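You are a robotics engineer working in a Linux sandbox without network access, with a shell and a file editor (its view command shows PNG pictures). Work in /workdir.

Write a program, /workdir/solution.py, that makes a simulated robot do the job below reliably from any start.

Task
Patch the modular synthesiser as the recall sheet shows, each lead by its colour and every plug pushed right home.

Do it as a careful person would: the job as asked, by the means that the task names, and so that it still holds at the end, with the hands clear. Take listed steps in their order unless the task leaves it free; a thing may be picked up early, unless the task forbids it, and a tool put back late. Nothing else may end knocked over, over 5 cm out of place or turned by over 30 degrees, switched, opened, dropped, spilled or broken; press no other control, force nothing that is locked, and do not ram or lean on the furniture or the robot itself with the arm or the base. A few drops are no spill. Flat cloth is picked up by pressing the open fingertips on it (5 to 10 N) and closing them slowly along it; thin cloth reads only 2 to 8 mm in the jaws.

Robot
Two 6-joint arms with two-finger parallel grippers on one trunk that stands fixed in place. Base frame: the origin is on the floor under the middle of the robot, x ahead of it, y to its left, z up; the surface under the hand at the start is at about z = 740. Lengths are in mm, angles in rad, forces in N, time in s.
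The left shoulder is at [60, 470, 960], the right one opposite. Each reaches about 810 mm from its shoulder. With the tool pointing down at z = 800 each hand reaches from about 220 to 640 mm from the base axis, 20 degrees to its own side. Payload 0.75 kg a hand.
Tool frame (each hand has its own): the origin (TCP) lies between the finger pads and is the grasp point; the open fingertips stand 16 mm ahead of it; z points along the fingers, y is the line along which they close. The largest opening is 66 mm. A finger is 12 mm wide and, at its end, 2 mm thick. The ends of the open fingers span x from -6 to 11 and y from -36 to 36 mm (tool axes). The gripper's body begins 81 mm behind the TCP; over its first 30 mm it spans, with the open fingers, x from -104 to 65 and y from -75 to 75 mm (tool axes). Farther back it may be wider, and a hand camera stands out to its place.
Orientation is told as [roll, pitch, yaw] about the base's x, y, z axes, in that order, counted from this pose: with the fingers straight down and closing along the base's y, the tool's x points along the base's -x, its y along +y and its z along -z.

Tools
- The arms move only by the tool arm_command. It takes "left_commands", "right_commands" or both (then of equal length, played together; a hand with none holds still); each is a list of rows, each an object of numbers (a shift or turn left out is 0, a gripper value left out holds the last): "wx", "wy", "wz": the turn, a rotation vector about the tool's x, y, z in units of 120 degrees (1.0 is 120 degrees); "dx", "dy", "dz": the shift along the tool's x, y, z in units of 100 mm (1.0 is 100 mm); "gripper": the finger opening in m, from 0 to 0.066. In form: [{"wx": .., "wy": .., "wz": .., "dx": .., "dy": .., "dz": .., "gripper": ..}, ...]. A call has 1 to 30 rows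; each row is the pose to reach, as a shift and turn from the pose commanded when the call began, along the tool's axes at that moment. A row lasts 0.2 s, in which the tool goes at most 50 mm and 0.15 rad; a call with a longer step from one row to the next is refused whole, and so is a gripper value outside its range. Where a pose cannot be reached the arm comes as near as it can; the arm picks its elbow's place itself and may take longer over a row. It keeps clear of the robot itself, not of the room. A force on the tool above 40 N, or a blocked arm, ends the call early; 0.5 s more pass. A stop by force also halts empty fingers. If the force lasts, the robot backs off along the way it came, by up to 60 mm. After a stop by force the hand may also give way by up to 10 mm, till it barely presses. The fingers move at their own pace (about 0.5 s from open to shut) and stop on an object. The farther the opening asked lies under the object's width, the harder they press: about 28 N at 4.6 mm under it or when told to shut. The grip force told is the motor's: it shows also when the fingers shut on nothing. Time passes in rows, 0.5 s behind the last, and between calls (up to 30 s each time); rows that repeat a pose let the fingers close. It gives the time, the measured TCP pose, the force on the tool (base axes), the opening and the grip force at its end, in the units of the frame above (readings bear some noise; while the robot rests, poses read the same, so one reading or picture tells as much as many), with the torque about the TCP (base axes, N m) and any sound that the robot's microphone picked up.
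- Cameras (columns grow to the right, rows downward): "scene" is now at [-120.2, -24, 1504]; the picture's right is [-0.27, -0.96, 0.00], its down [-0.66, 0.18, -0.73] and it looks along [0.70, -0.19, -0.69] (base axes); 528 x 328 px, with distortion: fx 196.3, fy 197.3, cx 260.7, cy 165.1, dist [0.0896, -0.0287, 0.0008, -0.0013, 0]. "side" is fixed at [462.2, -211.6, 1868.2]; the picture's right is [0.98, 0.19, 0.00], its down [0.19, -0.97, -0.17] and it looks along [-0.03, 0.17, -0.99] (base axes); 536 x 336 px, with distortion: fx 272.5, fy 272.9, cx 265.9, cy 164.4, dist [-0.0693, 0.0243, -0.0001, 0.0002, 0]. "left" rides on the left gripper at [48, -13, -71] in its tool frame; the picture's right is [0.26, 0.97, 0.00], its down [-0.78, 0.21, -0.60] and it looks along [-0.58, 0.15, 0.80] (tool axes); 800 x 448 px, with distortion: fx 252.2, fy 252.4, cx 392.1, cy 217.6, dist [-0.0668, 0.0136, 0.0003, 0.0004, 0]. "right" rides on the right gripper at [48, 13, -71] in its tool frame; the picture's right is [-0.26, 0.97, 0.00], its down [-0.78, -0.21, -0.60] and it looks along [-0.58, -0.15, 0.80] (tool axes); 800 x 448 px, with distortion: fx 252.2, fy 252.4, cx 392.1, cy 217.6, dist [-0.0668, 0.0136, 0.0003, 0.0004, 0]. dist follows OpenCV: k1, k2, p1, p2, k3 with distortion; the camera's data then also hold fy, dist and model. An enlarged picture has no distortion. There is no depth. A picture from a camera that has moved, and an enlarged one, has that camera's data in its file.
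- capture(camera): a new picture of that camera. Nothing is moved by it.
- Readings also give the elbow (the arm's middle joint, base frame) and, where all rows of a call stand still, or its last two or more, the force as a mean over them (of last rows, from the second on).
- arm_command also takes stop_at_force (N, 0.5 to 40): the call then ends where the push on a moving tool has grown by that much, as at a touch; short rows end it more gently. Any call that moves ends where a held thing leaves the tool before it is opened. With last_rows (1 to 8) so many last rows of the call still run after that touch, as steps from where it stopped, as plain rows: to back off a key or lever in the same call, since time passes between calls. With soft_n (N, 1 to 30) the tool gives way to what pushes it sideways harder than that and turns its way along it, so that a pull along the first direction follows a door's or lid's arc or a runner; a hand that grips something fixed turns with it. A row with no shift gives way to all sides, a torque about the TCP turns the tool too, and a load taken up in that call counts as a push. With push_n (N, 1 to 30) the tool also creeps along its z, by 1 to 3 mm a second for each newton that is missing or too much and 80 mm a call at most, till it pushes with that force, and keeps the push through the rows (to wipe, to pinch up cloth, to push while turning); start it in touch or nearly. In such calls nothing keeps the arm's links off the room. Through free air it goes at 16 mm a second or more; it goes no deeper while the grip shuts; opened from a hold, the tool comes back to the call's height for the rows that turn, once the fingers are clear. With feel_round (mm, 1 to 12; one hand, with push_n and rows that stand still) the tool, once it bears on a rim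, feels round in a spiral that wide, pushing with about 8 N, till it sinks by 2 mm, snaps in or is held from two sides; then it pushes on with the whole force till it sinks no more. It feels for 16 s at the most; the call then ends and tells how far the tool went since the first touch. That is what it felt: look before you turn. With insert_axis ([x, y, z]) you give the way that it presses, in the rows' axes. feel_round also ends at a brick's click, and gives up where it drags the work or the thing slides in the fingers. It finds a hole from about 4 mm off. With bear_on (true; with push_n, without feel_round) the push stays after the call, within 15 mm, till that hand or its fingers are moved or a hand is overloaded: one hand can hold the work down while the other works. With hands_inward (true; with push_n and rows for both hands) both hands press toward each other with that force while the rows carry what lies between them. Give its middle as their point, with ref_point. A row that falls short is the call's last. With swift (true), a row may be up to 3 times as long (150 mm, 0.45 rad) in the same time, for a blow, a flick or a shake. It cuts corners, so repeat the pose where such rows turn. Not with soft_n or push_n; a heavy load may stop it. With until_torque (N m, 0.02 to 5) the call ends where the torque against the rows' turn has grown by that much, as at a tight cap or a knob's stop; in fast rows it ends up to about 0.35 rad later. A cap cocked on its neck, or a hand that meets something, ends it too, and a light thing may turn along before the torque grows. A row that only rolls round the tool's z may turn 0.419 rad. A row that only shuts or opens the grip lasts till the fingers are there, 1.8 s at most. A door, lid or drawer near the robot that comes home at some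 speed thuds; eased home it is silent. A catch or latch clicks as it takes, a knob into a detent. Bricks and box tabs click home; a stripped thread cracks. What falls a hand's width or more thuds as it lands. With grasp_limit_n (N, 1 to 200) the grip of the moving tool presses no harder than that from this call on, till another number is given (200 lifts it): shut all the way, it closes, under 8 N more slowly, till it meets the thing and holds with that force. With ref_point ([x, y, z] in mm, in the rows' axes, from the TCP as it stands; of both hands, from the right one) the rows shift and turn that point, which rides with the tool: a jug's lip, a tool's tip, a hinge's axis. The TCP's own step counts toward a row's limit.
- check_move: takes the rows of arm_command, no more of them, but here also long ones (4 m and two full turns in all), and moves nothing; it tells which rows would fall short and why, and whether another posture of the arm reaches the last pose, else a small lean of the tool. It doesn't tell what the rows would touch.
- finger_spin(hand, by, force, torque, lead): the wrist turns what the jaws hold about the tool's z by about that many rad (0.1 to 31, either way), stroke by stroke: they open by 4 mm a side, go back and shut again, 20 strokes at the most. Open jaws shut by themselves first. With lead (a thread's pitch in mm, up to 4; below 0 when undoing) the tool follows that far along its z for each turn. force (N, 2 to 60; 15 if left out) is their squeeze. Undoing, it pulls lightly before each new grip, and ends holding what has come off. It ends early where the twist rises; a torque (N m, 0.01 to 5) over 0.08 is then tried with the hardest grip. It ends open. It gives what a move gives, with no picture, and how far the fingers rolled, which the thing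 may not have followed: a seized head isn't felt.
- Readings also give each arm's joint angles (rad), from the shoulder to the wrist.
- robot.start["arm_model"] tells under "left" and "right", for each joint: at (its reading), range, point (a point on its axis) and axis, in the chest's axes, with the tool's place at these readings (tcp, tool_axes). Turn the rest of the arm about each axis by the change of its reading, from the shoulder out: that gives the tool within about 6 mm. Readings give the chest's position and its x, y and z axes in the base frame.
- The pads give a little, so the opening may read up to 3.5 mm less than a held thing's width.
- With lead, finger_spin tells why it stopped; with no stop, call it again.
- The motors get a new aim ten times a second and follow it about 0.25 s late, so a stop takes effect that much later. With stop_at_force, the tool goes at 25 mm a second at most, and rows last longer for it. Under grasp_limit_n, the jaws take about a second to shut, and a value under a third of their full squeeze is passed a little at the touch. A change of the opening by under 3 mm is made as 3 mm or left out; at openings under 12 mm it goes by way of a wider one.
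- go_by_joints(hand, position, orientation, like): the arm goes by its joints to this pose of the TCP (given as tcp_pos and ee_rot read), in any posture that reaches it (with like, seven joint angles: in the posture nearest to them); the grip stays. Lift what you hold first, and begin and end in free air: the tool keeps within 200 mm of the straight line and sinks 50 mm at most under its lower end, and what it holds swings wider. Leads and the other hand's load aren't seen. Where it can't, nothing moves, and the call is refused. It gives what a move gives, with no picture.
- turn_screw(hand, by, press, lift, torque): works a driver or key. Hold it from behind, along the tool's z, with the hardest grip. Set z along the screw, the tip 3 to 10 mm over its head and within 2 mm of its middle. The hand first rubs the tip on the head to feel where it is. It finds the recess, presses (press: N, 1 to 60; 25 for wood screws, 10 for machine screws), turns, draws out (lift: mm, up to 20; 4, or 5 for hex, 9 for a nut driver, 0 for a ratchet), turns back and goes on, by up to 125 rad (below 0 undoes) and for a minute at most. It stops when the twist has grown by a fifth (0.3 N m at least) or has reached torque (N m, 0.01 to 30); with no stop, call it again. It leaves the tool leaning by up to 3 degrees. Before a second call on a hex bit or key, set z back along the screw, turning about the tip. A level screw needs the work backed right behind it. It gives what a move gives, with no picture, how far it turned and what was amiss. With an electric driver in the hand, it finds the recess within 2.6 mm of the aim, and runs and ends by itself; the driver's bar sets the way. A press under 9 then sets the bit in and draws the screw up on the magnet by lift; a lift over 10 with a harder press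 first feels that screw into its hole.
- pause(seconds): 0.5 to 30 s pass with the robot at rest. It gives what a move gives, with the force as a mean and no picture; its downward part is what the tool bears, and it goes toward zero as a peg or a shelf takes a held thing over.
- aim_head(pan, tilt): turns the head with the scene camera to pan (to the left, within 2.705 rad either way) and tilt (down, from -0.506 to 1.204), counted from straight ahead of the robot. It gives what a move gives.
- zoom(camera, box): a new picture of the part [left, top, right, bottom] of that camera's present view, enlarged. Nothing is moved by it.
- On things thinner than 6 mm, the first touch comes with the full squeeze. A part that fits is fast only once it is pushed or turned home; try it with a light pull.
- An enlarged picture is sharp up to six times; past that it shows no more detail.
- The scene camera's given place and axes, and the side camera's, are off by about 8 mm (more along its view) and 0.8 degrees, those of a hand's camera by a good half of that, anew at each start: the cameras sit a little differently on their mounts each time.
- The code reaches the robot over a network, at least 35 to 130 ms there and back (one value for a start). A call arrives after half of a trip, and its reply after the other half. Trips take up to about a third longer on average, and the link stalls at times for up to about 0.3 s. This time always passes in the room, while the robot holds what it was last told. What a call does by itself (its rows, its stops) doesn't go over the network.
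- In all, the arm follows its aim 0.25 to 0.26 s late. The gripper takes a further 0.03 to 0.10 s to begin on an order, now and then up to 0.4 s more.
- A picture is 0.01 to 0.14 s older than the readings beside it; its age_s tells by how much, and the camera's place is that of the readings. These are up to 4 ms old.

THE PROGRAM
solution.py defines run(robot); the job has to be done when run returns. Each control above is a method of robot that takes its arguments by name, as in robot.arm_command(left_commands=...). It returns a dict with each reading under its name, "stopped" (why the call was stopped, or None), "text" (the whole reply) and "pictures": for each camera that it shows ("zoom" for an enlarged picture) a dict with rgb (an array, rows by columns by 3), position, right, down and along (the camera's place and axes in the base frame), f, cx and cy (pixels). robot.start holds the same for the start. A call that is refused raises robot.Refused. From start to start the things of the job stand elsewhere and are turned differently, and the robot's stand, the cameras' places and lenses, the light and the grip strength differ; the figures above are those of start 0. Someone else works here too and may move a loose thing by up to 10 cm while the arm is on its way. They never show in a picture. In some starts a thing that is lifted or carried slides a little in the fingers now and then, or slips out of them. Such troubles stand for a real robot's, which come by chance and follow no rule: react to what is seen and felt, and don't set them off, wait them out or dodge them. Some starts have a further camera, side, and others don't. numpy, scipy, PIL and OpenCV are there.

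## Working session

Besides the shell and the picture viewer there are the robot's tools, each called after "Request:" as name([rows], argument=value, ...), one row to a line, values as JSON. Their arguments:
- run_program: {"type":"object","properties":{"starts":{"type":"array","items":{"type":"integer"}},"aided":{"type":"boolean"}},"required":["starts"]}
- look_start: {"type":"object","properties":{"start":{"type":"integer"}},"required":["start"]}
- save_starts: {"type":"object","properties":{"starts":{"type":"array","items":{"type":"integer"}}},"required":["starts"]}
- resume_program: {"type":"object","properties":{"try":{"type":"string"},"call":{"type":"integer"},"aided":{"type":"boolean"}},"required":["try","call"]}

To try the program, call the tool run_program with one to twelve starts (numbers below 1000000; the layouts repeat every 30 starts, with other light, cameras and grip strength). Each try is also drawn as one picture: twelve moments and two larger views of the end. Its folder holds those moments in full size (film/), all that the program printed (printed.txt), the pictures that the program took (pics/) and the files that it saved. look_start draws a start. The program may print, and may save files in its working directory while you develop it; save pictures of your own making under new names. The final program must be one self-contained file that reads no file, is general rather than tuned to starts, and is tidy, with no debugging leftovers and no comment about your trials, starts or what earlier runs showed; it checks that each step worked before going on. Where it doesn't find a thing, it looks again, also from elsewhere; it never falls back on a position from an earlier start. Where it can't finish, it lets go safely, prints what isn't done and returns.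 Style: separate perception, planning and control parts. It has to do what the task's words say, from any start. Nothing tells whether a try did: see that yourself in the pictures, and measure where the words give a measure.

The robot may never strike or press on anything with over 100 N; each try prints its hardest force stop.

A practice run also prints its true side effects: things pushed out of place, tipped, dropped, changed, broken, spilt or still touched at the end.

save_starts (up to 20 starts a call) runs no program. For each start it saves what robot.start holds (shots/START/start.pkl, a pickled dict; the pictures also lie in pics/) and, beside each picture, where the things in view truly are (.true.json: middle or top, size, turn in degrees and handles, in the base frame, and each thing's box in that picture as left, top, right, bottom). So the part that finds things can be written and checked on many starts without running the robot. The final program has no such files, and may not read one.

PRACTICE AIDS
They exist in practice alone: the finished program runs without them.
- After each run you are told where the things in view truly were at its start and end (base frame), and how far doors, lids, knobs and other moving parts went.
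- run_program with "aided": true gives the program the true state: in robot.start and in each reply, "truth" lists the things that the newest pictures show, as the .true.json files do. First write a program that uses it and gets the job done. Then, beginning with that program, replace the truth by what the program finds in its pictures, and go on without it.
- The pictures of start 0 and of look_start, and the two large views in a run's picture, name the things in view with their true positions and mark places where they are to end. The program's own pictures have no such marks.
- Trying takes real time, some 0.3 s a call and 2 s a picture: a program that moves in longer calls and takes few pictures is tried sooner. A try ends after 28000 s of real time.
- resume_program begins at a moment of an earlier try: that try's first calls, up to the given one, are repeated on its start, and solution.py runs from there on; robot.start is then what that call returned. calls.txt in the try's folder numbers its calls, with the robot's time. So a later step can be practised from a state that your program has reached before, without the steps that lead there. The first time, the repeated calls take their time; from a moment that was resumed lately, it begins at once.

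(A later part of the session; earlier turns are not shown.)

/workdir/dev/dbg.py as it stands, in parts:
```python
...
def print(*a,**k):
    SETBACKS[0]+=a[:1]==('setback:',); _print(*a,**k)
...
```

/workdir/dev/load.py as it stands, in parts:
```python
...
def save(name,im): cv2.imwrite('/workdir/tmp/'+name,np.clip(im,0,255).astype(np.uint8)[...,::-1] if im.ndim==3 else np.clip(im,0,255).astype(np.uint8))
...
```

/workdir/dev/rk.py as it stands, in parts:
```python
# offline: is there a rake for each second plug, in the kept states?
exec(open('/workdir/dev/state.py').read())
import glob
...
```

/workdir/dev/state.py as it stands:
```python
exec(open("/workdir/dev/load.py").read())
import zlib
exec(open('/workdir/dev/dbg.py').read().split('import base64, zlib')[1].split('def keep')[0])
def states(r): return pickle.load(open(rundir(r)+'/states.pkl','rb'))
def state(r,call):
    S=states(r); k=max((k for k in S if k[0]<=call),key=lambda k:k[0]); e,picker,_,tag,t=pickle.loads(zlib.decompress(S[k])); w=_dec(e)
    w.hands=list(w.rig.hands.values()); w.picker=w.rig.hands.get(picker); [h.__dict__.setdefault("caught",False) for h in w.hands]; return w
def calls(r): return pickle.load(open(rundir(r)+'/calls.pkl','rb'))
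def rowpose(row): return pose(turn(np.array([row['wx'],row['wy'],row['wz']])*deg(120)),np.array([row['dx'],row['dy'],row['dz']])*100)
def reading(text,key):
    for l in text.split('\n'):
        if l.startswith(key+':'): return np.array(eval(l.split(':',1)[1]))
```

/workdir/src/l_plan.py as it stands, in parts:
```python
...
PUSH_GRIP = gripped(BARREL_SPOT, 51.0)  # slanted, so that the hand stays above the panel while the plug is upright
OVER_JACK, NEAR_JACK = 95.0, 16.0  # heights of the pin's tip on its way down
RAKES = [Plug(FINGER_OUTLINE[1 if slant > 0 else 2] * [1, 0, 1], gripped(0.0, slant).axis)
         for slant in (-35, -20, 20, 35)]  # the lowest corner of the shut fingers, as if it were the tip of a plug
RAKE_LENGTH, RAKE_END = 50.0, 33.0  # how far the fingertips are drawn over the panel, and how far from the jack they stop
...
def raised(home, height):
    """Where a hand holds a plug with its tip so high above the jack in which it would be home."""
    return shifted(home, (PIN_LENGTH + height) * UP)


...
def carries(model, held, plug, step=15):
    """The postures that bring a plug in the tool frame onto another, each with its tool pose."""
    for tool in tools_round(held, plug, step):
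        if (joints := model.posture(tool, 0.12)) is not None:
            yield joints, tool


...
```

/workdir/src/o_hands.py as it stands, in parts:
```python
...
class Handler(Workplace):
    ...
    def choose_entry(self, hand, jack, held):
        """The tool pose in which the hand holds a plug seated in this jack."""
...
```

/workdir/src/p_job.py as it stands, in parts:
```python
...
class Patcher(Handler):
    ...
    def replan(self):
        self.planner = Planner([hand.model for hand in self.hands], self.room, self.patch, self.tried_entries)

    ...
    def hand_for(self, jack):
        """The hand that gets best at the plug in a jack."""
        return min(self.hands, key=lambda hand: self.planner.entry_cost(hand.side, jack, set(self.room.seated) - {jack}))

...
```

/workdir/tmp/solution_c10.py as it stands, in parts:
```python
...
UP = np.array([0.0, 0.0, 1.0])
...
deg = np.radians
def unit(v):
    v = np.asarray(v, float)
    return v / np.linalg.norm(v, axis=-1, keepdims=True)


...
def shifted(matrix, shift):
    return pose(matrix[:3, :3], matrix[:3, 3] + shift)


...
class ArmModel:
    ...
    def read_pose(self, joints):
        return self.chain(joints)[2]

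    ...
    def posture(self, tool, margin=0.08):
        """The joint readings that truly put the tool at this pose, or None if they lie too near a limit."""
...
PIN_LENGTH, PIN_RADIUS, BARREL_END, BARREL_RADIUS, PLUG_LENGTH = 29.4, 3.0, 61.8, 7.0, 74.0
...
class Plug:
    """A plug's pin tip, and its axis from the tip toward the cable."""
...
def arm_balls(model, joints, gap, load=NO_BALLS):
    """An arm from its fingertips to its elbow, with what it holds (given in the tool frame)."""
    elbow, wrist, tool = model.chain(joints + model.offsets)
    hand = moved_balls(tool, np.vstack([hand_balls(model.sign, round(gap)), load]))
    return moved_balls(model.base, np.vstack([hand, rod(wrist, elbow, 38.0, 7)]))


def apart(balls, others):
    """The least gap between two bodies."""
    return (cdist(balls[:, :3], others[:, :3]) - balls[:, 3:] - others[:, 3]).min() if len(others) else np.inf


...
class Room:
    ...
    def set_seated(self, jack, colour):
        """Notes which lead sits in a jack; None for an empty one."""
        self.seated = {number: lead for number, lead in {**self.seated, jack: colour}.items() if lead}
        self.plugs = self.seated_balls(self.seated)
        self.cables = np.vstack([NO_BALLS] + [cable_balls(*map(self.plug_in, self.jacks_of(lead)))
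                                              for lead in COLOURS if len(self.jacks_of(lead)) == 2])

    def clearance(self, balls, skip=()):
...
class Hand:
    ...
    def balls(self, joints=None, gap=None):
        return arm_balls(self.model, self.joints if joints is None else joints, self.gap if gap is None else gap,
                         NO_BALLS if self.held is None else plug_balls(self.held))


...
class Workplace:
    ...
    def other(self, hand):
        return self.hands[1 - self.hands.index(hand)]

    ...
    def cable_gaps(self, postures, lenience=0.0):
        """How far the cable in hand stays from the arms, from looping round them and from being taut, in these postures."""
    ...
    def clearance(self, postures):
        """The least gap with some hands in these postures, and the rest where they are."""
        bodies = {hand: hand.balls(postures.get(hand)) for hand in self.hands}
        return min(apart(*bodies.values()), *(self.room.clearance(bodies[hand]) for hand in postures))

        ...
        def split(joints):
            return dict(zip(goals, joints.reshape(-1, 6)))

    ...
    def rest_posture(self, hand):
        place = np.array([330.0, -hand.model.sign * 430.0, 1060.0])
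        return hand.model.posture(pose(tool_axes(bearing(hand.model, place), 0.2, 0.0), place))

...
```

```bash
cd /workdir; sed -n 1,22p src/d_panel.py; cat > dev/rk2.py <<'EOF'
# offline: which filter rejects rakes?
exec(open('/workdir/dev/state.py').read())
note=lambda *a:None
for r in sys.argv[1:]:
    S=states(r); out=[]
    k=max(k for k in S if k[1]=='advance'); w=state(r,k[0]); w.raked=collections.defaultdict(list); w.tried_entries=collections.defaultdict(list)
    order=['green','yellow','white','red','blue','purple']
    print(r,w.room.panel[:2,3].round(), np.degrees(np.arctan2(w.room.panel[1,0],w.room.panel[0,0])).round())
    for lead,jack in (('white',6),('red',7),('red',9),('blue',13),('purple',11),('purple',12)):
        w.room.seated={j:c for c in order[:order.index(lead)+1] for j in w.patch[c] if j!=jack}; w.room.set_seated(None,None); w.lead=lead; w.replan()
        for h in w.hands: h.joints=w.rest_posture(h); h.read=h.model.read_pose(h.joints); h.held=None; h.gap=24.
        pusher=w.hand_for(jack); pusher.held=PUSH_GRIP; pusher.gap=12.5; hand=w.other(pusher)
        home=w.choose_entry(pusher,jack,PUSH_GRIP)
        above=raised(home,OVER_JACK)
        pushing = np.vstack([pusher.balls(pusher.model.posture(raised(home, height))) for height in (-0*PIN_LENGTH-PIN_LENGTH, 10.0, 50.0, OVER_JACK)])
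        waits = [pusher.model.posture(shifted(above, rise * UP - length * unit(home[:3, 2] * [1, 1, 0]))) for length, rise in ((110.0, 20.0), (70.0, 80.0), (50.0, 20.0), (0.0, 120.0))]
        ws=[None if j is None else (round(w.clearance({pusher:j})),round(min(w.cable_gaps({pusher:j})))) for j in waits]
        c=collections.Counter(); best=-99
        for rake in RAKES:
            for way in map(heading,deg(np.arange(0,360,30))):
                for joints,tool in carries(hand.model,rake,Plug(w.room.jack(jack)+RAKE_END*way-UP,UP),20):
                    c['reach']+=1
                    if way@tool[:3,2]>=0.1: continue
                    c['drag']+=1
                    b=arm_balls(hand.model,joints,0.0)
                    a1=apart(b,pushing); a2=apart(b,w.room.plugs)
                    c['pusher']+=a1>4; c['plugs']+=a2>4; c['both']+=(a1>4)&(a2>4); best=max(best,min(a1,a2))
        print(' ',jack,pusher.side,round(np.degrees(np.arctan2(home[1,2],home[0,2]))),ws,{k:int(v) for k,v in c.items()},round(best,1),flush=True)
EOF
time python3 dev/rk2.py 63.162 63.124 63.122
```

```text
# --------------------------------------------------------------------------------------------------
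# Perception: the synthesiser's panel
# --------------------------------------------------------------------------------------------------
# The panel frame lies on the panel between the middle jacks: x to the back, y to the left, z up.

TABLE_Z, PANEL_Z = 740.0, 800.0
COLUMN_PITCH, ROW_PITCH = 56.0, 43.0
RING_INNER, RING_OUTER = 3.68, 9.04
MODULES = {"CLOCK": ("BEAT", "HALF"), "ENVELOPE": ("GATE", "OUT"), "WOBBLE": ("SINE", "SQUARE"),
           "OSCILLATOR": ("PITCH", "RAMP", "PULSE"), "FILTER": ("IN", "CUTOFF", "OUT"),
           "AMPLIFIER": ("IN", "LEVEL", "OUT")}
JACK_NAMES = [f"{module} {jack}" for module, jacks in MODULES.items() for jack in jacks]
JACK_CELLS = np.array([(row, column) for column, jacks in enumerate(MODULES.values()) for row in range(len(jacks))])
JACKS = np.c_[(1 - JACK_CELLS[:, 0]) * ROW_PITCH, (2.5 - JACK_CELLS[:, 1]) * COLUMN_PITCH, np.zeros(len(JACK_CELLS))]

# The end of an open finger as its hand's camera sees it, in the tool frame.
FINGER_TIP = np.array([0.0, 33.0, 16.0])
FINGER_OUTLINE = np.array([(10.4, 58.0, -14.0), (8.4, 33.2, 16.0), (-1.3, 32.8, 15.0), (-5.4, 32.8, -14.0)])


def find_rings(view, frame, half_x, half_y, step, least):
    """Jack rings on the x-y plane of a frame, as rows of x, y and likeness."""
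63.162 [352.  95.] -34.0
  6 left 28 [(52, -17), (35, -23), (11, 28), (35, -15)] {'reach': 348, 'drag': 204, 'pusher': 3, 'plugs': 124, 'both': 3} 11.3
  7 left -20 [(86, 62), (83, 49), (55, 46), (35, 30)] {'reach': 333, 'drag': 197, 'pusher': 21, 'plugs': 40, 'both': 0} -1.3
  9 right 40 [(97, 64), (93, 45), (62, 49), (60, 30)] {'reach': 555, 'drag': 292, 'pusher': 27, 'plugs': 71, 'both': 2} 8.6
  13 right 132 [(94, -23), (92, -38), (71, 4), (86, -47)] {'reach': 585, 'drag': 307, 'pusher': 40, 'plugs': 170, 'both': 29} 20.4
  11 left -100 [(85, 35), (81, 22), (60, 62), (74, 20)] {'reach': 493, 'drag': 262, 'pusher': 41, 'plugs': 125, 'both': 16} 18.7
  12 right 40 [(84, 61), (119, 37), (68, 57), (80, 20)] {'reach': 457, 'drag': 255, 'pusher': 27, 'plugs': 40, 'both': 2} 8.6
63.124 [ 446. -103.] 8.0
  6 right 104 [(79, -32), (61, -32), (38, 19), (35, -15)] {'reach': 1, 'drag': 1, 'pusher': 1, 'plugs': 0, 'both': 0} -15.0
  7 right -40 [(88, 54), (78, 37), (59, 54), (35, 30)] {'reach': 17, 'drag': 17, 'pusher': 0, 'plugs': 11, 'both': 0} -35.3
  9 right 104 [(102, 59), (104, 40), (73, 53), (60, 30)] {} -99
  13 right 92 [(133, -79), (145, -73), (110, -25), (86, -47)] {} -99
  11 right -32 [(122, 28), (105, 18), (77, 64), (74, 20)] {} -99
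  12 right 104 [(125, 45), (129, 28), (78, 60), (80, 20)] {} -99
63.122 [285. -54.] 4.0
  6 right 100 [(78, -32), (60, -32), (38, 19), (35, -15)] {'reach': 313, 'drag': 190, 'pusher': 37, 'plugs': 85, 'both': 15} 18.7
  7 right -44 [None, None, (59, 54), (35, 30)] {'reach': 375, 'drag': 219, 'pusher': 1, 'plugs': 132, 'both': 0} -3.8
  9 right 100 [(102, 59), (103, 40), (72, 53), (60, 30)] {'reach': 131, 'drag': 103, 'pusher': 27, 'plugs': 2, 'both': 1} 7.3
  13 right 112 [(131, -76), (136, -71), (107, -23), (86, -47)] {'reach': 36, 'drag': 36, 'pusher': 16, 'plugs': 6, 'both': 3} 18.5
  11 right 84 [(88, 49), (96, 45), (59, 41), (74, 20)] {'reach': 219, 'drag': 158, 'pusher': 36, 'plugs': 98, 'both': 18} 19.3
  12 right 108 [(130, 40), (132, 25), (81, 61), (80, 20)] {'reach': 20, 'drag': 20, 'pusher': 9, 'plugs': 0, 'both': 0} -5.1
real	0m12.171s
user	0m12.086s
sys	0m0.100s
```

```bash
cd /workdir; cat dev/pm.py; cat dev/pc.py; for r in 067_start227 067_start298 063_start162; do echo == $r; grep -n -E "setback|not done|patched" runs/$r/printed.txt | head -40; ls runs/$r | head; wc -l runs/$r/calls.txt; done
```

```text
# pm.py rundir cols width n n n ... : montage of the program's pictures
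import sys,glob
from PIL import Image,ImageDraw
d,cols,w=sys.argv[1],int(sys.argv[2]),int(sys.argv[3])
fs=[]
for a in sys.argv[4:]:
    lo,_,hi=a.partition('-')
    for n in range(int(lo),int(hi or lo)+1): fs+=glob.glob(f'runs/{d}/pics/{n:03d}_*.png')
h=int(w*448/800); M=Image.new('RGB',(cols*w,-(-len(fs)//cols)*h))
for i,f in enumerate(fs):
    im=Image.open(f).convert('RGB').resize((w,h)); ImageDraw.Draw(im).text((3,3),f.split('/')[-1],fill=(255,255,0)); M.paste(im,(i%cols*w,i//cols*h))
M.save('tmp/pm.png'); print(len(fs),M.size)
# pc.py rundir call call ... : picture numbers of zoom/capture calls
import sys,glob
d=sys.argv[1]
calls=[l.split() for l in open(f'runs/{d}/calls.txt') if l.split()[-1] in('zoom','capture')]
pics=sorted(int(f.split('/')[-1].split('_')[0]) for f in glob.glob(f'runs/{d}/pics/*.png'))[4:]
m={int(c[0]):p for c,p in zip(calls,pics)}
lo,hi=int(sys.argv[2]),int(sys.argv[3])
print(*[m[c] for c in m if lo<=c<=hi])
== 067_start227
1:setback: the left hand does not hold the yellow plug
2:setback: the right hand got a poor grip on the purple plug
3:setback: the purple plug was not drawn out of FILTER OUT
4:setback: the synthesiser has been shifted
5:setback: the purple plug did not go home in FILTER OUT
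6:setback: the purple plug did not go home in FILTER OUT
7:setback: the purple plug did not go home in FILTER OUT
8:setback: the purple plug has slid in the fingers
9:setback: the left hand got a poor grip on the purple plug
10:setback: the purple plug has slid in the fingers
11:setback: the purple plug does not show in the left hand
12:setback: the purple plug did not go home in FILTER OUT
13:setback: the purple plug did not go home in FILTER OUT
14:setback: the purple plug did not go home in FILTER OUT
15:setback: the left hand can't look at [ 342. -123.  820.]
16:setback: the left hand can't look at [ 342. -123.  820.]
17:not done: the purple plug is not home in FILTER OUT
calls.txt
film
film.png
pics
printed.txt
solution.py
1336 runs/067_start227/calls.txt
== 067_start298
1:setback: the synthesiser has been shifted
2:setback: the green plug has turned in the fingers
3:setback: no clear way was found
4:setback: a free move was cut short (stopped in row 8 (left hand): the arm was blocked; the commanded pose is now the measured one)
5:setback: the synthesiser has been shifted
6:setback: the yellow plug has turned in the fingers
7:setback: no clear way was found
8:setback: no clear way was found
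9:setback: the right hand was stopped (None)
10:setback: the red plug did not go home in OSCILLATOR RAMP
11:setback: the red plug did not go home in OSCILLATOR RAMP
12:setback: the red plug did not go home in OSCILLATOR RAMP
13:setback: the red plug did not go home in OSCILLATOR RAMP
14:setback: the red plug did not go home in OSCILLATOR RAMP
15:setback: the red plug did not go home in OSCILLATOR RAMP
16:setback: the right hand got a poor grip on the red plug
17:setback: the red plug did not go home in OSCILLATOR RAMP
18:setback: the synthesiser has been shifted
19:setback: the blue plug did not go home in AMPLIFIER LEVEL
20:setback: the blue plug did not go home in AMPLIFIER LEVEL
21:setback: the blue plug did not go home in AMPLIFIER LEVEL
22:setback: no clear way was found
23:setback: the left hand was stopped (None)
24:setback: the blue plug did not go home in AMPLIFIER LEVEL
25:setback: the blue plug did not go home in AMPLIFIER LEVEL
26:setback: the blue plug did not go home in AMPLIFIER LEVEL
27:setback: the blue plug did not go home in AMPLIFIER LEVEL
28:setback: the left hand can't look at [ 248. -126.  820.]
29:setback: the red plug does not show in OSCILLATOR RAMP
30:setback: the left hand can't look at [ 248. -126.  820.]
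31:setback: the red plug does not show in OSCILLATOR RAMP
32:setback: the left hand can't look at [ 248. -126.  820.]
33:setback: the right hand got a poor grip on the blue plug
34:setback: the red plug does not show in OSCILLATOR RAMP
35:setback: the left hand can't look at [ 248. -126.  820.]
36:setback: the red plug does not show in OSCILLATOR RAMP
37:setback: the left hand can't look at [ 248. -126.  820.]
38:not done: the blue plug is not home in AMPLIFIER LEVEL
39:not done: the red plug is not home in OSCILLATOR RAMP
calls.txt
film
film.png
pics
printed.txt
solution.py
1799 runs/067_start298/calls.txt
== 063_start162
25:setback: the synthesiser has been shifted
34:setback: the green plug has turned in the fingers
215:setback: something holds a hand back (stopped in row 2 (left hand): the force on the tool changed by as much as was asked; the commanded pose now lies on the row's line, as far along as the tool got)
221:setback: something holds a hand back (stopped in row 3 (left hand): the force on the tool changed by as much as was asked; the commanded pose now lies on the row's line, as far along as the tool got)
224:setback: something holds a hand back (stopped in row 2 (left hand): the force on the tool changed by as much as was asked; the commanded pose now lies on the row's line, as far along as the tool got)
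225:setback: the left hand has no room to slip out
226:setback: the left hand has no room to slip out
241:setback: the left hand got a poor grip on the yellow plug
279:setback: something holds a hand back (stopped in row 3 (left hand): the force on the tool changed by as much as was asked; the commanded pose now lies on the row's line, as far along as the tool got)
486:setback: the left hand can't reach [ 335.  -40. 1439.]
577:setback: the purple plug did not go home in FILTER OUT
583:setback: the synthesiser has been shifted
611:setback: the purple plug did not go home in FILTER OUT
641:setback: the purple plug did not go home in FILTER OUT
646:setback: the synthesiser has been shifted
673:setback: the purple plug did not go home in FILTER OUT
706:setback: the purple plug did not go home in FILTER OUT
711:setback: the synthesiser has been shifted
720:setback: the purple plug has slid in the fingers
782:setback: the purple plug did not go home in FILTER OUT
813:setback: the purple plug did not go home in FILTER OUT
860:setback: the synthesiser has been shifted
869:setback: the blue plug has turned in the fingers
cal.pkl
calls.pkl
calls.txt
film
film.png
log.pkl
pics
printed.txt
solution.py
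states.pkl
1337 runs/063_start162/calls.txt
```

```bash
cd /workdir; sed -n 545,720p runs/063_start162/printed.txt | cut -c1-170 | grep -v -E "chose at|grip#|holds at|probe" | head -120; python3 dev/pc.py 063_start162 660 780; ls runs/063_start162/pics | tail -3
```

```text
    panel check 0.42 [0. 0.]
    jack 0.66 [-1.1  0.5  0.8]
    push 8 10.7 [-1.  -0.8  5.3] False
    push 14 9.1 [-3.9 -4.  13. ] False
    push 19 -1.5 [-2.8 -3.4 15.3] True
  plan purple [('left', 11)]
  >insert purple left 11 t=1173 c=672
    azimuth -36 [ 1.2  0.6  1.9 -1.6  0.5  2.2]
    panel check 0.48 [0. 0.]
    panel check 0.32 [ 1.  -0.3]
    jack 0.64 [-0.3  0.2  1.1]
    push 8 17.0 [-1.8  4.3  7.3] False
    push 14 11.2 [-1.   3.3 10.9] False
    push 19 8.1 [-0.4  3.4 16.4] False
    push 24 2.4 [-0.5  4.4 22.1] False
    push 29 1.8 [-0.5  5.6 27.7] False
    push 30 1.6 [ 1.6  2.9 30.9] False
    >draw_out purple left 11 t=1224 c=692
      pull 1 -25.752139601018143 [  2.1  -3.6 -12.9]
      pull 2 -24.435885408070817 [  0.2  -1.6 -19.1]
      pull 3 28.12260914548517 [ 1.   0.4 -2.1]
setback: the purple plug did not go home in FILTER OUT
  >recover purple t=1236 c=701
    panel check 0.49 [-6.2  6.5]
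setback: the synthesiser has been shifted
  plan purple [('left', 11)]
  >insert purple left 11 t=1236 c=703
    azimuth -92 [ 0.8  0.6  1.9  2.   0.6 -2.4]
    panel check 0.49 [0. 0.]
    jack 0.00 [0. 0. 0.]
    panel check 0.43 [0. 0.]
    sidestep [ 0.1 -1.   0. ]
    push 8 19.1 [-0.7  3.5  5.7] False
    push 14 14.0 [-1.3  4.4 11.8] False
    push 19 10.7 [-0.1  3.6 16.3] False
    push 24 9.6 [-1.1  5.4 22.9] False
    push 29 6.7 [-1.2  5.3 28.1] False
    push 30 6.3 [-0.7  3.6 31.3] False
    >draw_out purple left 11 t=1281 c=728
      pull 1 -22.120210998660127 [-0.8  4.4 -0.7]
      pull 2 -11.006089789615771 [ 0.1  1.2 -9.5]
      pull 3 62.08583770721748 [ 1.9 -1.6 -2.1]
setback: the purple plug did not go home in FILTER OUT
  >recover purple t=1293 c=737
    panel check 0.46 [-4.4  5.1]
  plan purple [('left', 11)]
  >insert purple left 11 t=1293 c=739
    azimuth -92 [ 0.8  0.6  1.9  2.   0.6 -2.4]
    panel check 0.47 [-4.4  5.1]
    jack 0.00 [0. 0. 0.]
    panel check 0.42 [-4.4  5.1]
    sidestep [0.6 0.8 0. ]
    push 8 18.3 [0.9 0.1 6.5] False
    push 14 13.5 [-0.4  3.6 12.4] False
    push 19 11.0 [-0.6  4.9 16.9] False
    push 24 9.4 [-1.3  5.6 22.7] False
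    push 29 3.1 [-1.   5.  27.2] False
    push 30 2.9 [-0.5  3.4 31.1] False
    >draw_out purple left 11 t=1326 c=761
      pull 1 -25.27538034845918 [-1.1  5.6 -0.5]
      pull 2 -22.08547222066568 [-4.6 11.9 -4.8]
      pull 3 28.43132840257715 [ 2.2 -1.4 -1.6]
setback: the purple plug did not go home in FILTER OUT
  >recover purple t=1338 c=770
    panel check 0.11 [-8.6 13.4] 0.46 [-11.4  14.9] 6.1
setback: the synthesiser has been shifted
  plan purple [('left', 11)]
  >insert purple left 11 t=1338 c=772
    azimuth -96 [ 0.8  0.5  2.   2.   0.7 -2.5]
    panel check 0.47 [0. 0.]
    jack 0.00 [0. 0. 0.]
    panel check 0.42 [0. 0.]
    sidestep [-1.  -0.2  0. ]
    push 8 18.1 [-1.2  3.6  6.2] False
    push 14 12.8 [-0.9  3.5 10.8] False
    push 19 10.4 [-0.9  3.6 17.1] False
    push 24 9.4 [-1.5  5.  23.4] False
    push 29 4.1 [-1.4  4.6 27.3] False
    push 30 3.6 [-0.8  3.1 31.1] False
    >draw_out purple left 11 t=1376 c=797
      pull 1 -24.808122176452116 [-0.2  3.  -2.6]
      pull 2 -20.438631154939685 [-2.9 10.1 -5.7]
      pull 3 39.567386784575774 [ 1.8 -2.  -2.5]
setback: the purple plug did not go home in FILTER OUT
  >recover purple t=1388 c=806
    panel check 0.45 [-3.8  5.5]
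  plan purple [('left', 11)]
  >insert purple left 11 t=1388 c=808
    azimuth -96 [ 0.8  0.5  2.   2.   0.7 -2.5]
    panel check 0.46 [-3.8  5.5]
    jack 0.00 [0. 0. 0.]
    panel check 0.42 [-3.8  5.5]
    sidestep [ 0.8 -0.5  0. ]
    push 8 19.8 [-0.7  2.6  6.3] False
    push 14 17.7 [-1.6  4.5 12.7] False
    push 19 11.7 [-1.1  5.  16.4] False
    push 24 9.7 [-1.5  5.5 22.5] False
    push 29 6.9 [-1.7  5.2 28.1] False
    push 30 6.3 [-0.9  3.  31.2] False
    >draw_out purple left 11 t=1428 c=835
      pull 1 -21.899738154552665 [-0.6  4.6 -2.3]
      pull 2 -15.375801075893719 [  1.1   0.9 -12. ]
      pull 3 51.6020922518079 [ 2.1 -1.6 -2.8]
setback: the purple plug did not go home in FILTER OUT
  >recover purple t=1440 c=844
    panel check 0.33 [-6.8 10.6] 0.44 [-7.  11.4] 4.0
setback: the synthesiser has been shifted
  plan purple [('left', 11)]
  >insert purple left 11 t=1440 c=846
    azimuth -120 [ 0.7  0.6  1.8  1.5  1.  -2.4]
    panel check 0.45 [0. 0.]
setback: the purple plug has slid in the fingers
708 709 724 725 726 728 729 747 748 749 750 751 752 754 755 756 758 759 760 761 783 784 785 786 787 788 790 791 792 794 795 796 797 816 817 818 819 820 821 823 824 825 827 828 829
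992_left.png
993_zoom.json
993_zoom.png
```

```bash
cd /workdir; python3 dev/pm.py 063_start162 3 520 749-752 755 785 786 787 790; python3 dev/pc.py 067_start227 700 1100 | tr ' ' '\n' | wc -l
```

```text
9 (1560, 873)
157
```

View /workdir/tmp/pm.png

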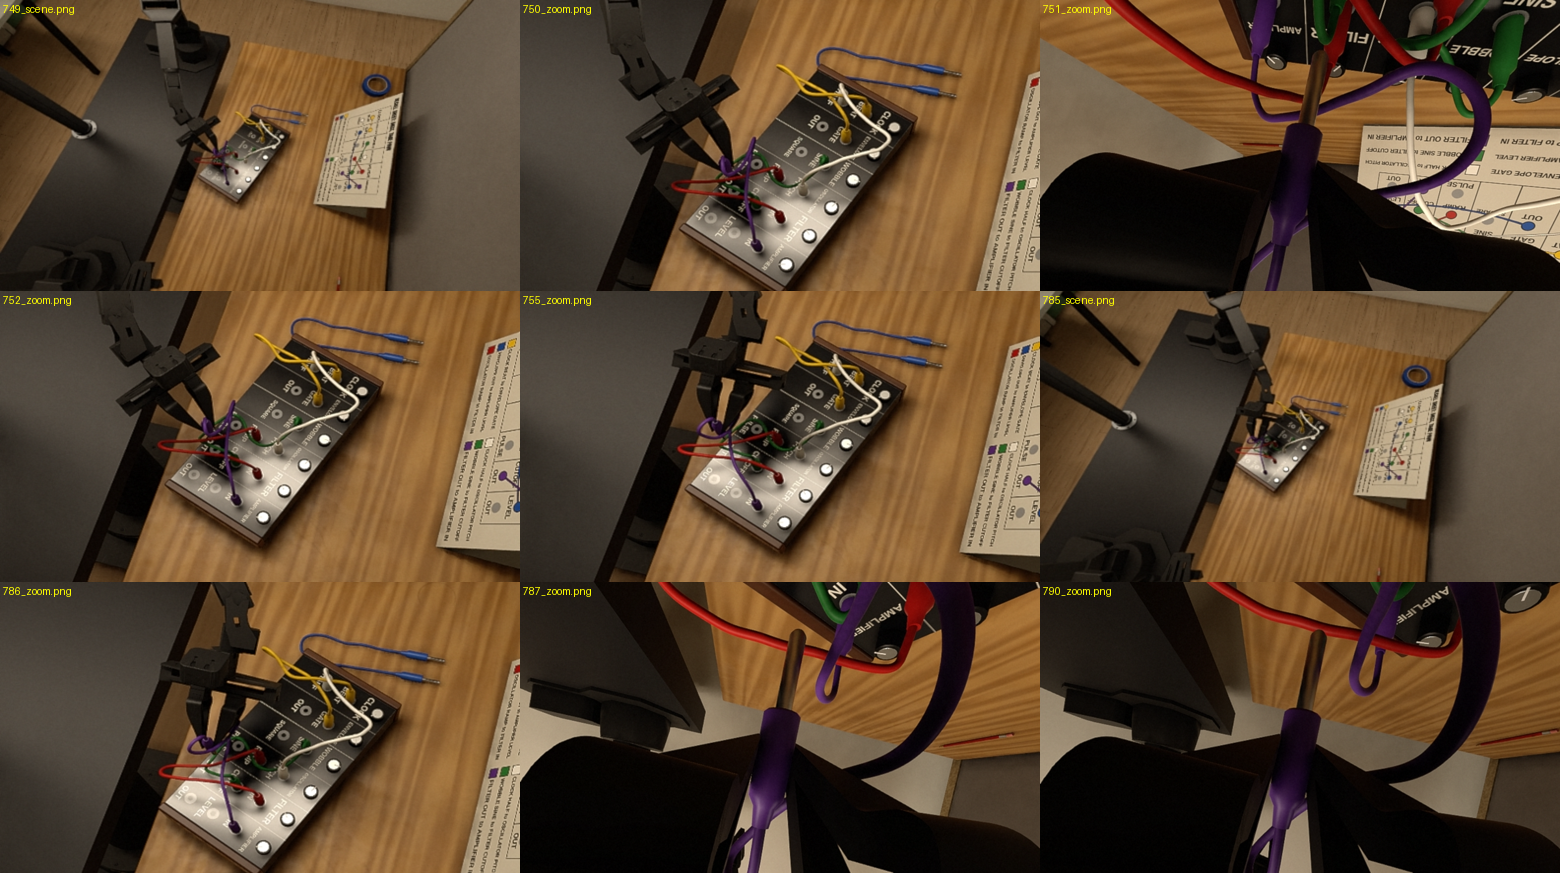

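```bash
cd /workdir; python3 dev/pm.py 063_start162 3 520 758 759 760 794 795 823; cp tmp/pm.png tmp/pm1.png; ls runs/067_start227/film runs/067_start298/film; python3 - <<'EOF'
from PIL import Image
import glob
ims=[]
for r in ('067_start227','067_start298'):
    im=Image.open(f'/workdir/runs/{r}/film.png'); print(im.size)
    fs=sorted(glob.glob(f'/workdir/runs/{r}/pics/*_zoom.png')); print(len(fs), fs[-3:])
EOF
```

```text
6 (1560, 582)
runs/067_start227/film:
00_0s.png
01_55s.png
02_113s.png
03_210s.png
04_336s.png
05_521s.png
06_780s.png
07_963s.png
08_1191s.png
09_1552s.png
10_1912s.png
11_2335s.png

runs/067_start298/film:
00_0s.png
01_86s.png
02_142s.png
03_294s.png
04_574s.png
05_804s.png
06_1110s.png
07_1370s.png
08_1875s.png
09_2586s.png
10_2873s.png
11_3310s.png
(1280, 1000)
499 ['/workdir/runs/067_start227/pics/995_zoom.png', '/workdir/runs/067_start227/pics/997_zoom.png', '/workdir/runs/067_start227/pics/998_zoom.png']
(1280, 1000)
574 ['/workdir/runs/067_start298/pics/995_zoom.png', '/workdir/runs/067_start298/pics/997_zoom.png', '/workdir/runs/067_start298/pics/999_zoom.png']
```

View /workdir/tmp/pm1.png

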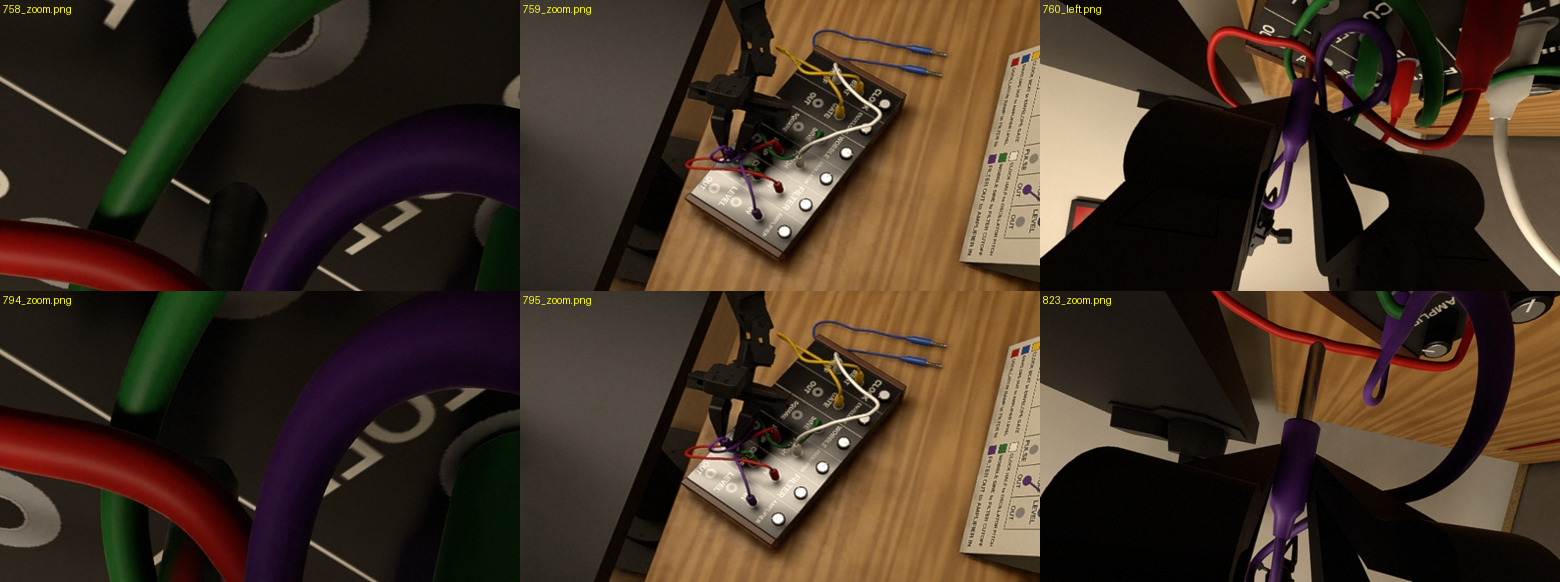

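```bash
cd /workdir; python3 - <<'EOF'
from PIL import Image
import glob,json
M=Image.new('RGB',(1500,4*280))
for i,(r,lo,hi) in enumerate((('067_start227',600,1336),('067_start298',700,1799))):
    fs=sorted(glob.glob(f'runs/{r}/pics/*_zoom.png'),key=lambda f:int(f.split('/')[-1].split('_')[0]))
    head=[f for f in fs if json.load(open(f[:-3]+'json')).get('position',[0,0,0])[2]>1450 and json.load(open(f[:-3]+'json')).get('position',[0,0,0])[0]<0]
    print(r,len(head),[f.split('/')[-1].split('_')[0] for f in head])
EOF
cat runs/067_start227/pics/995_zoom.json
```

```text
067_start227 0 []
067_start298 0 []
{"position": [575.2, 33.2, 1897.2], "right": [-0.0785, 0.9969, 0.0], "down": [0.9699, 0.0764, -0.231], "along": [-0.2303, -0.0181, -0.973], "f": 864.1, "cx": 264.0, "cy": 142.5, "age_s": 0.097}
```

```bash
cd /workdir; python3 - <<'EOF'
from PIL import Image, ImageDraw
import glob,json
M=Image.new('RGB',(1560,4*290))
for i,r in enumerate(('067_start227','067_start298')):
    fs=sorted(glob.glob(f'runs/{r}/pics/*_zoom.png'),key=lambda f:int(f.split('/')[-1].split('_')[0]))
    head=[f for f in fs if json.load(open(f[:-3]+'json'))['position'][2]>1450]
    print(r,len(head),[f.split('/')[-1].split('_')[0] for f in head])
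    n=len(head)
    for k,j in enumerate([int(n*s) for s in (0.2,0.3,0.4,0.5,0.65)]+[n-1]):
        im=Image.open(head[j]).convert('RGB').resize((520,290)); ImageDraw.Draw(im).text((3,3),r[-3:]+' '+head[j].split('/')[-1],fill=(255,255,0))
        M.paste(im,(k%3*520,(2*i+k//3)*290))
M.save('tmp/pm.png')
EOF
```

```text
067_start227 79 ['053', '088', '110', '127', '132', '151', '172', '219', '236', '277', '281', '334', '357', '398', '439', '459', '499', '541', '557', '594', '635', '661', '680', '695', '699', '748', '751', '754', '757', '776', '790', '811', '814', '835', '838', '858', '861', '864', '886', '889', '892', '911', '950', '971', '974', '995', '998', '1021', '1024', '1067', '1085', '1094', '1102', '1110', '1118', '1125', '1146', '1163', '1171', '1177', '1186', '1193', '1200', '1217', '1235', '1249', '1259', '1271', '1279', '1288', '1309', '1321', '1332', '1340', '1349', '1368', '1378', '1389', '1398']
067_start298 113 ['052', '086', '100', '130', '154', '207', '257', '286', '297', '324', '361', '403', '443', '477', '550', '564', '588', '627', '644', '660', '683', '727', '745', '749', '775', '779', '783', '811', '815', '819', '839', '843', '847', '873', '894', '915', '933', '937', '959', '995', '1020', '1040', '1062', '1081', '1085', '1089', '1094', '1098', '1129', '1179', '1198', '1218', '1239', '1243', '1264', '1267', '1271', '1294', '1297', '1301', '1321', '1337', '1371', '1375', '1396', '1399', '1403', '1423', '1426', '1430', '1456', '1459', '1463', '1483', '1486', '1490', '1511', '1528', '1536', '1543', '1549', '1557', '1579', '1583', '1592', '1608', '1618', '1626', '1632', '1639', '1661', '1665', '1673', '1690', '1699', '1706', '1713', '1720', '1738', '1742', '1751', '1768', '1775', '1782', '1788', '1795', '1819', '1823', '1831', '1847', '1857', '1864', '1870']
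```

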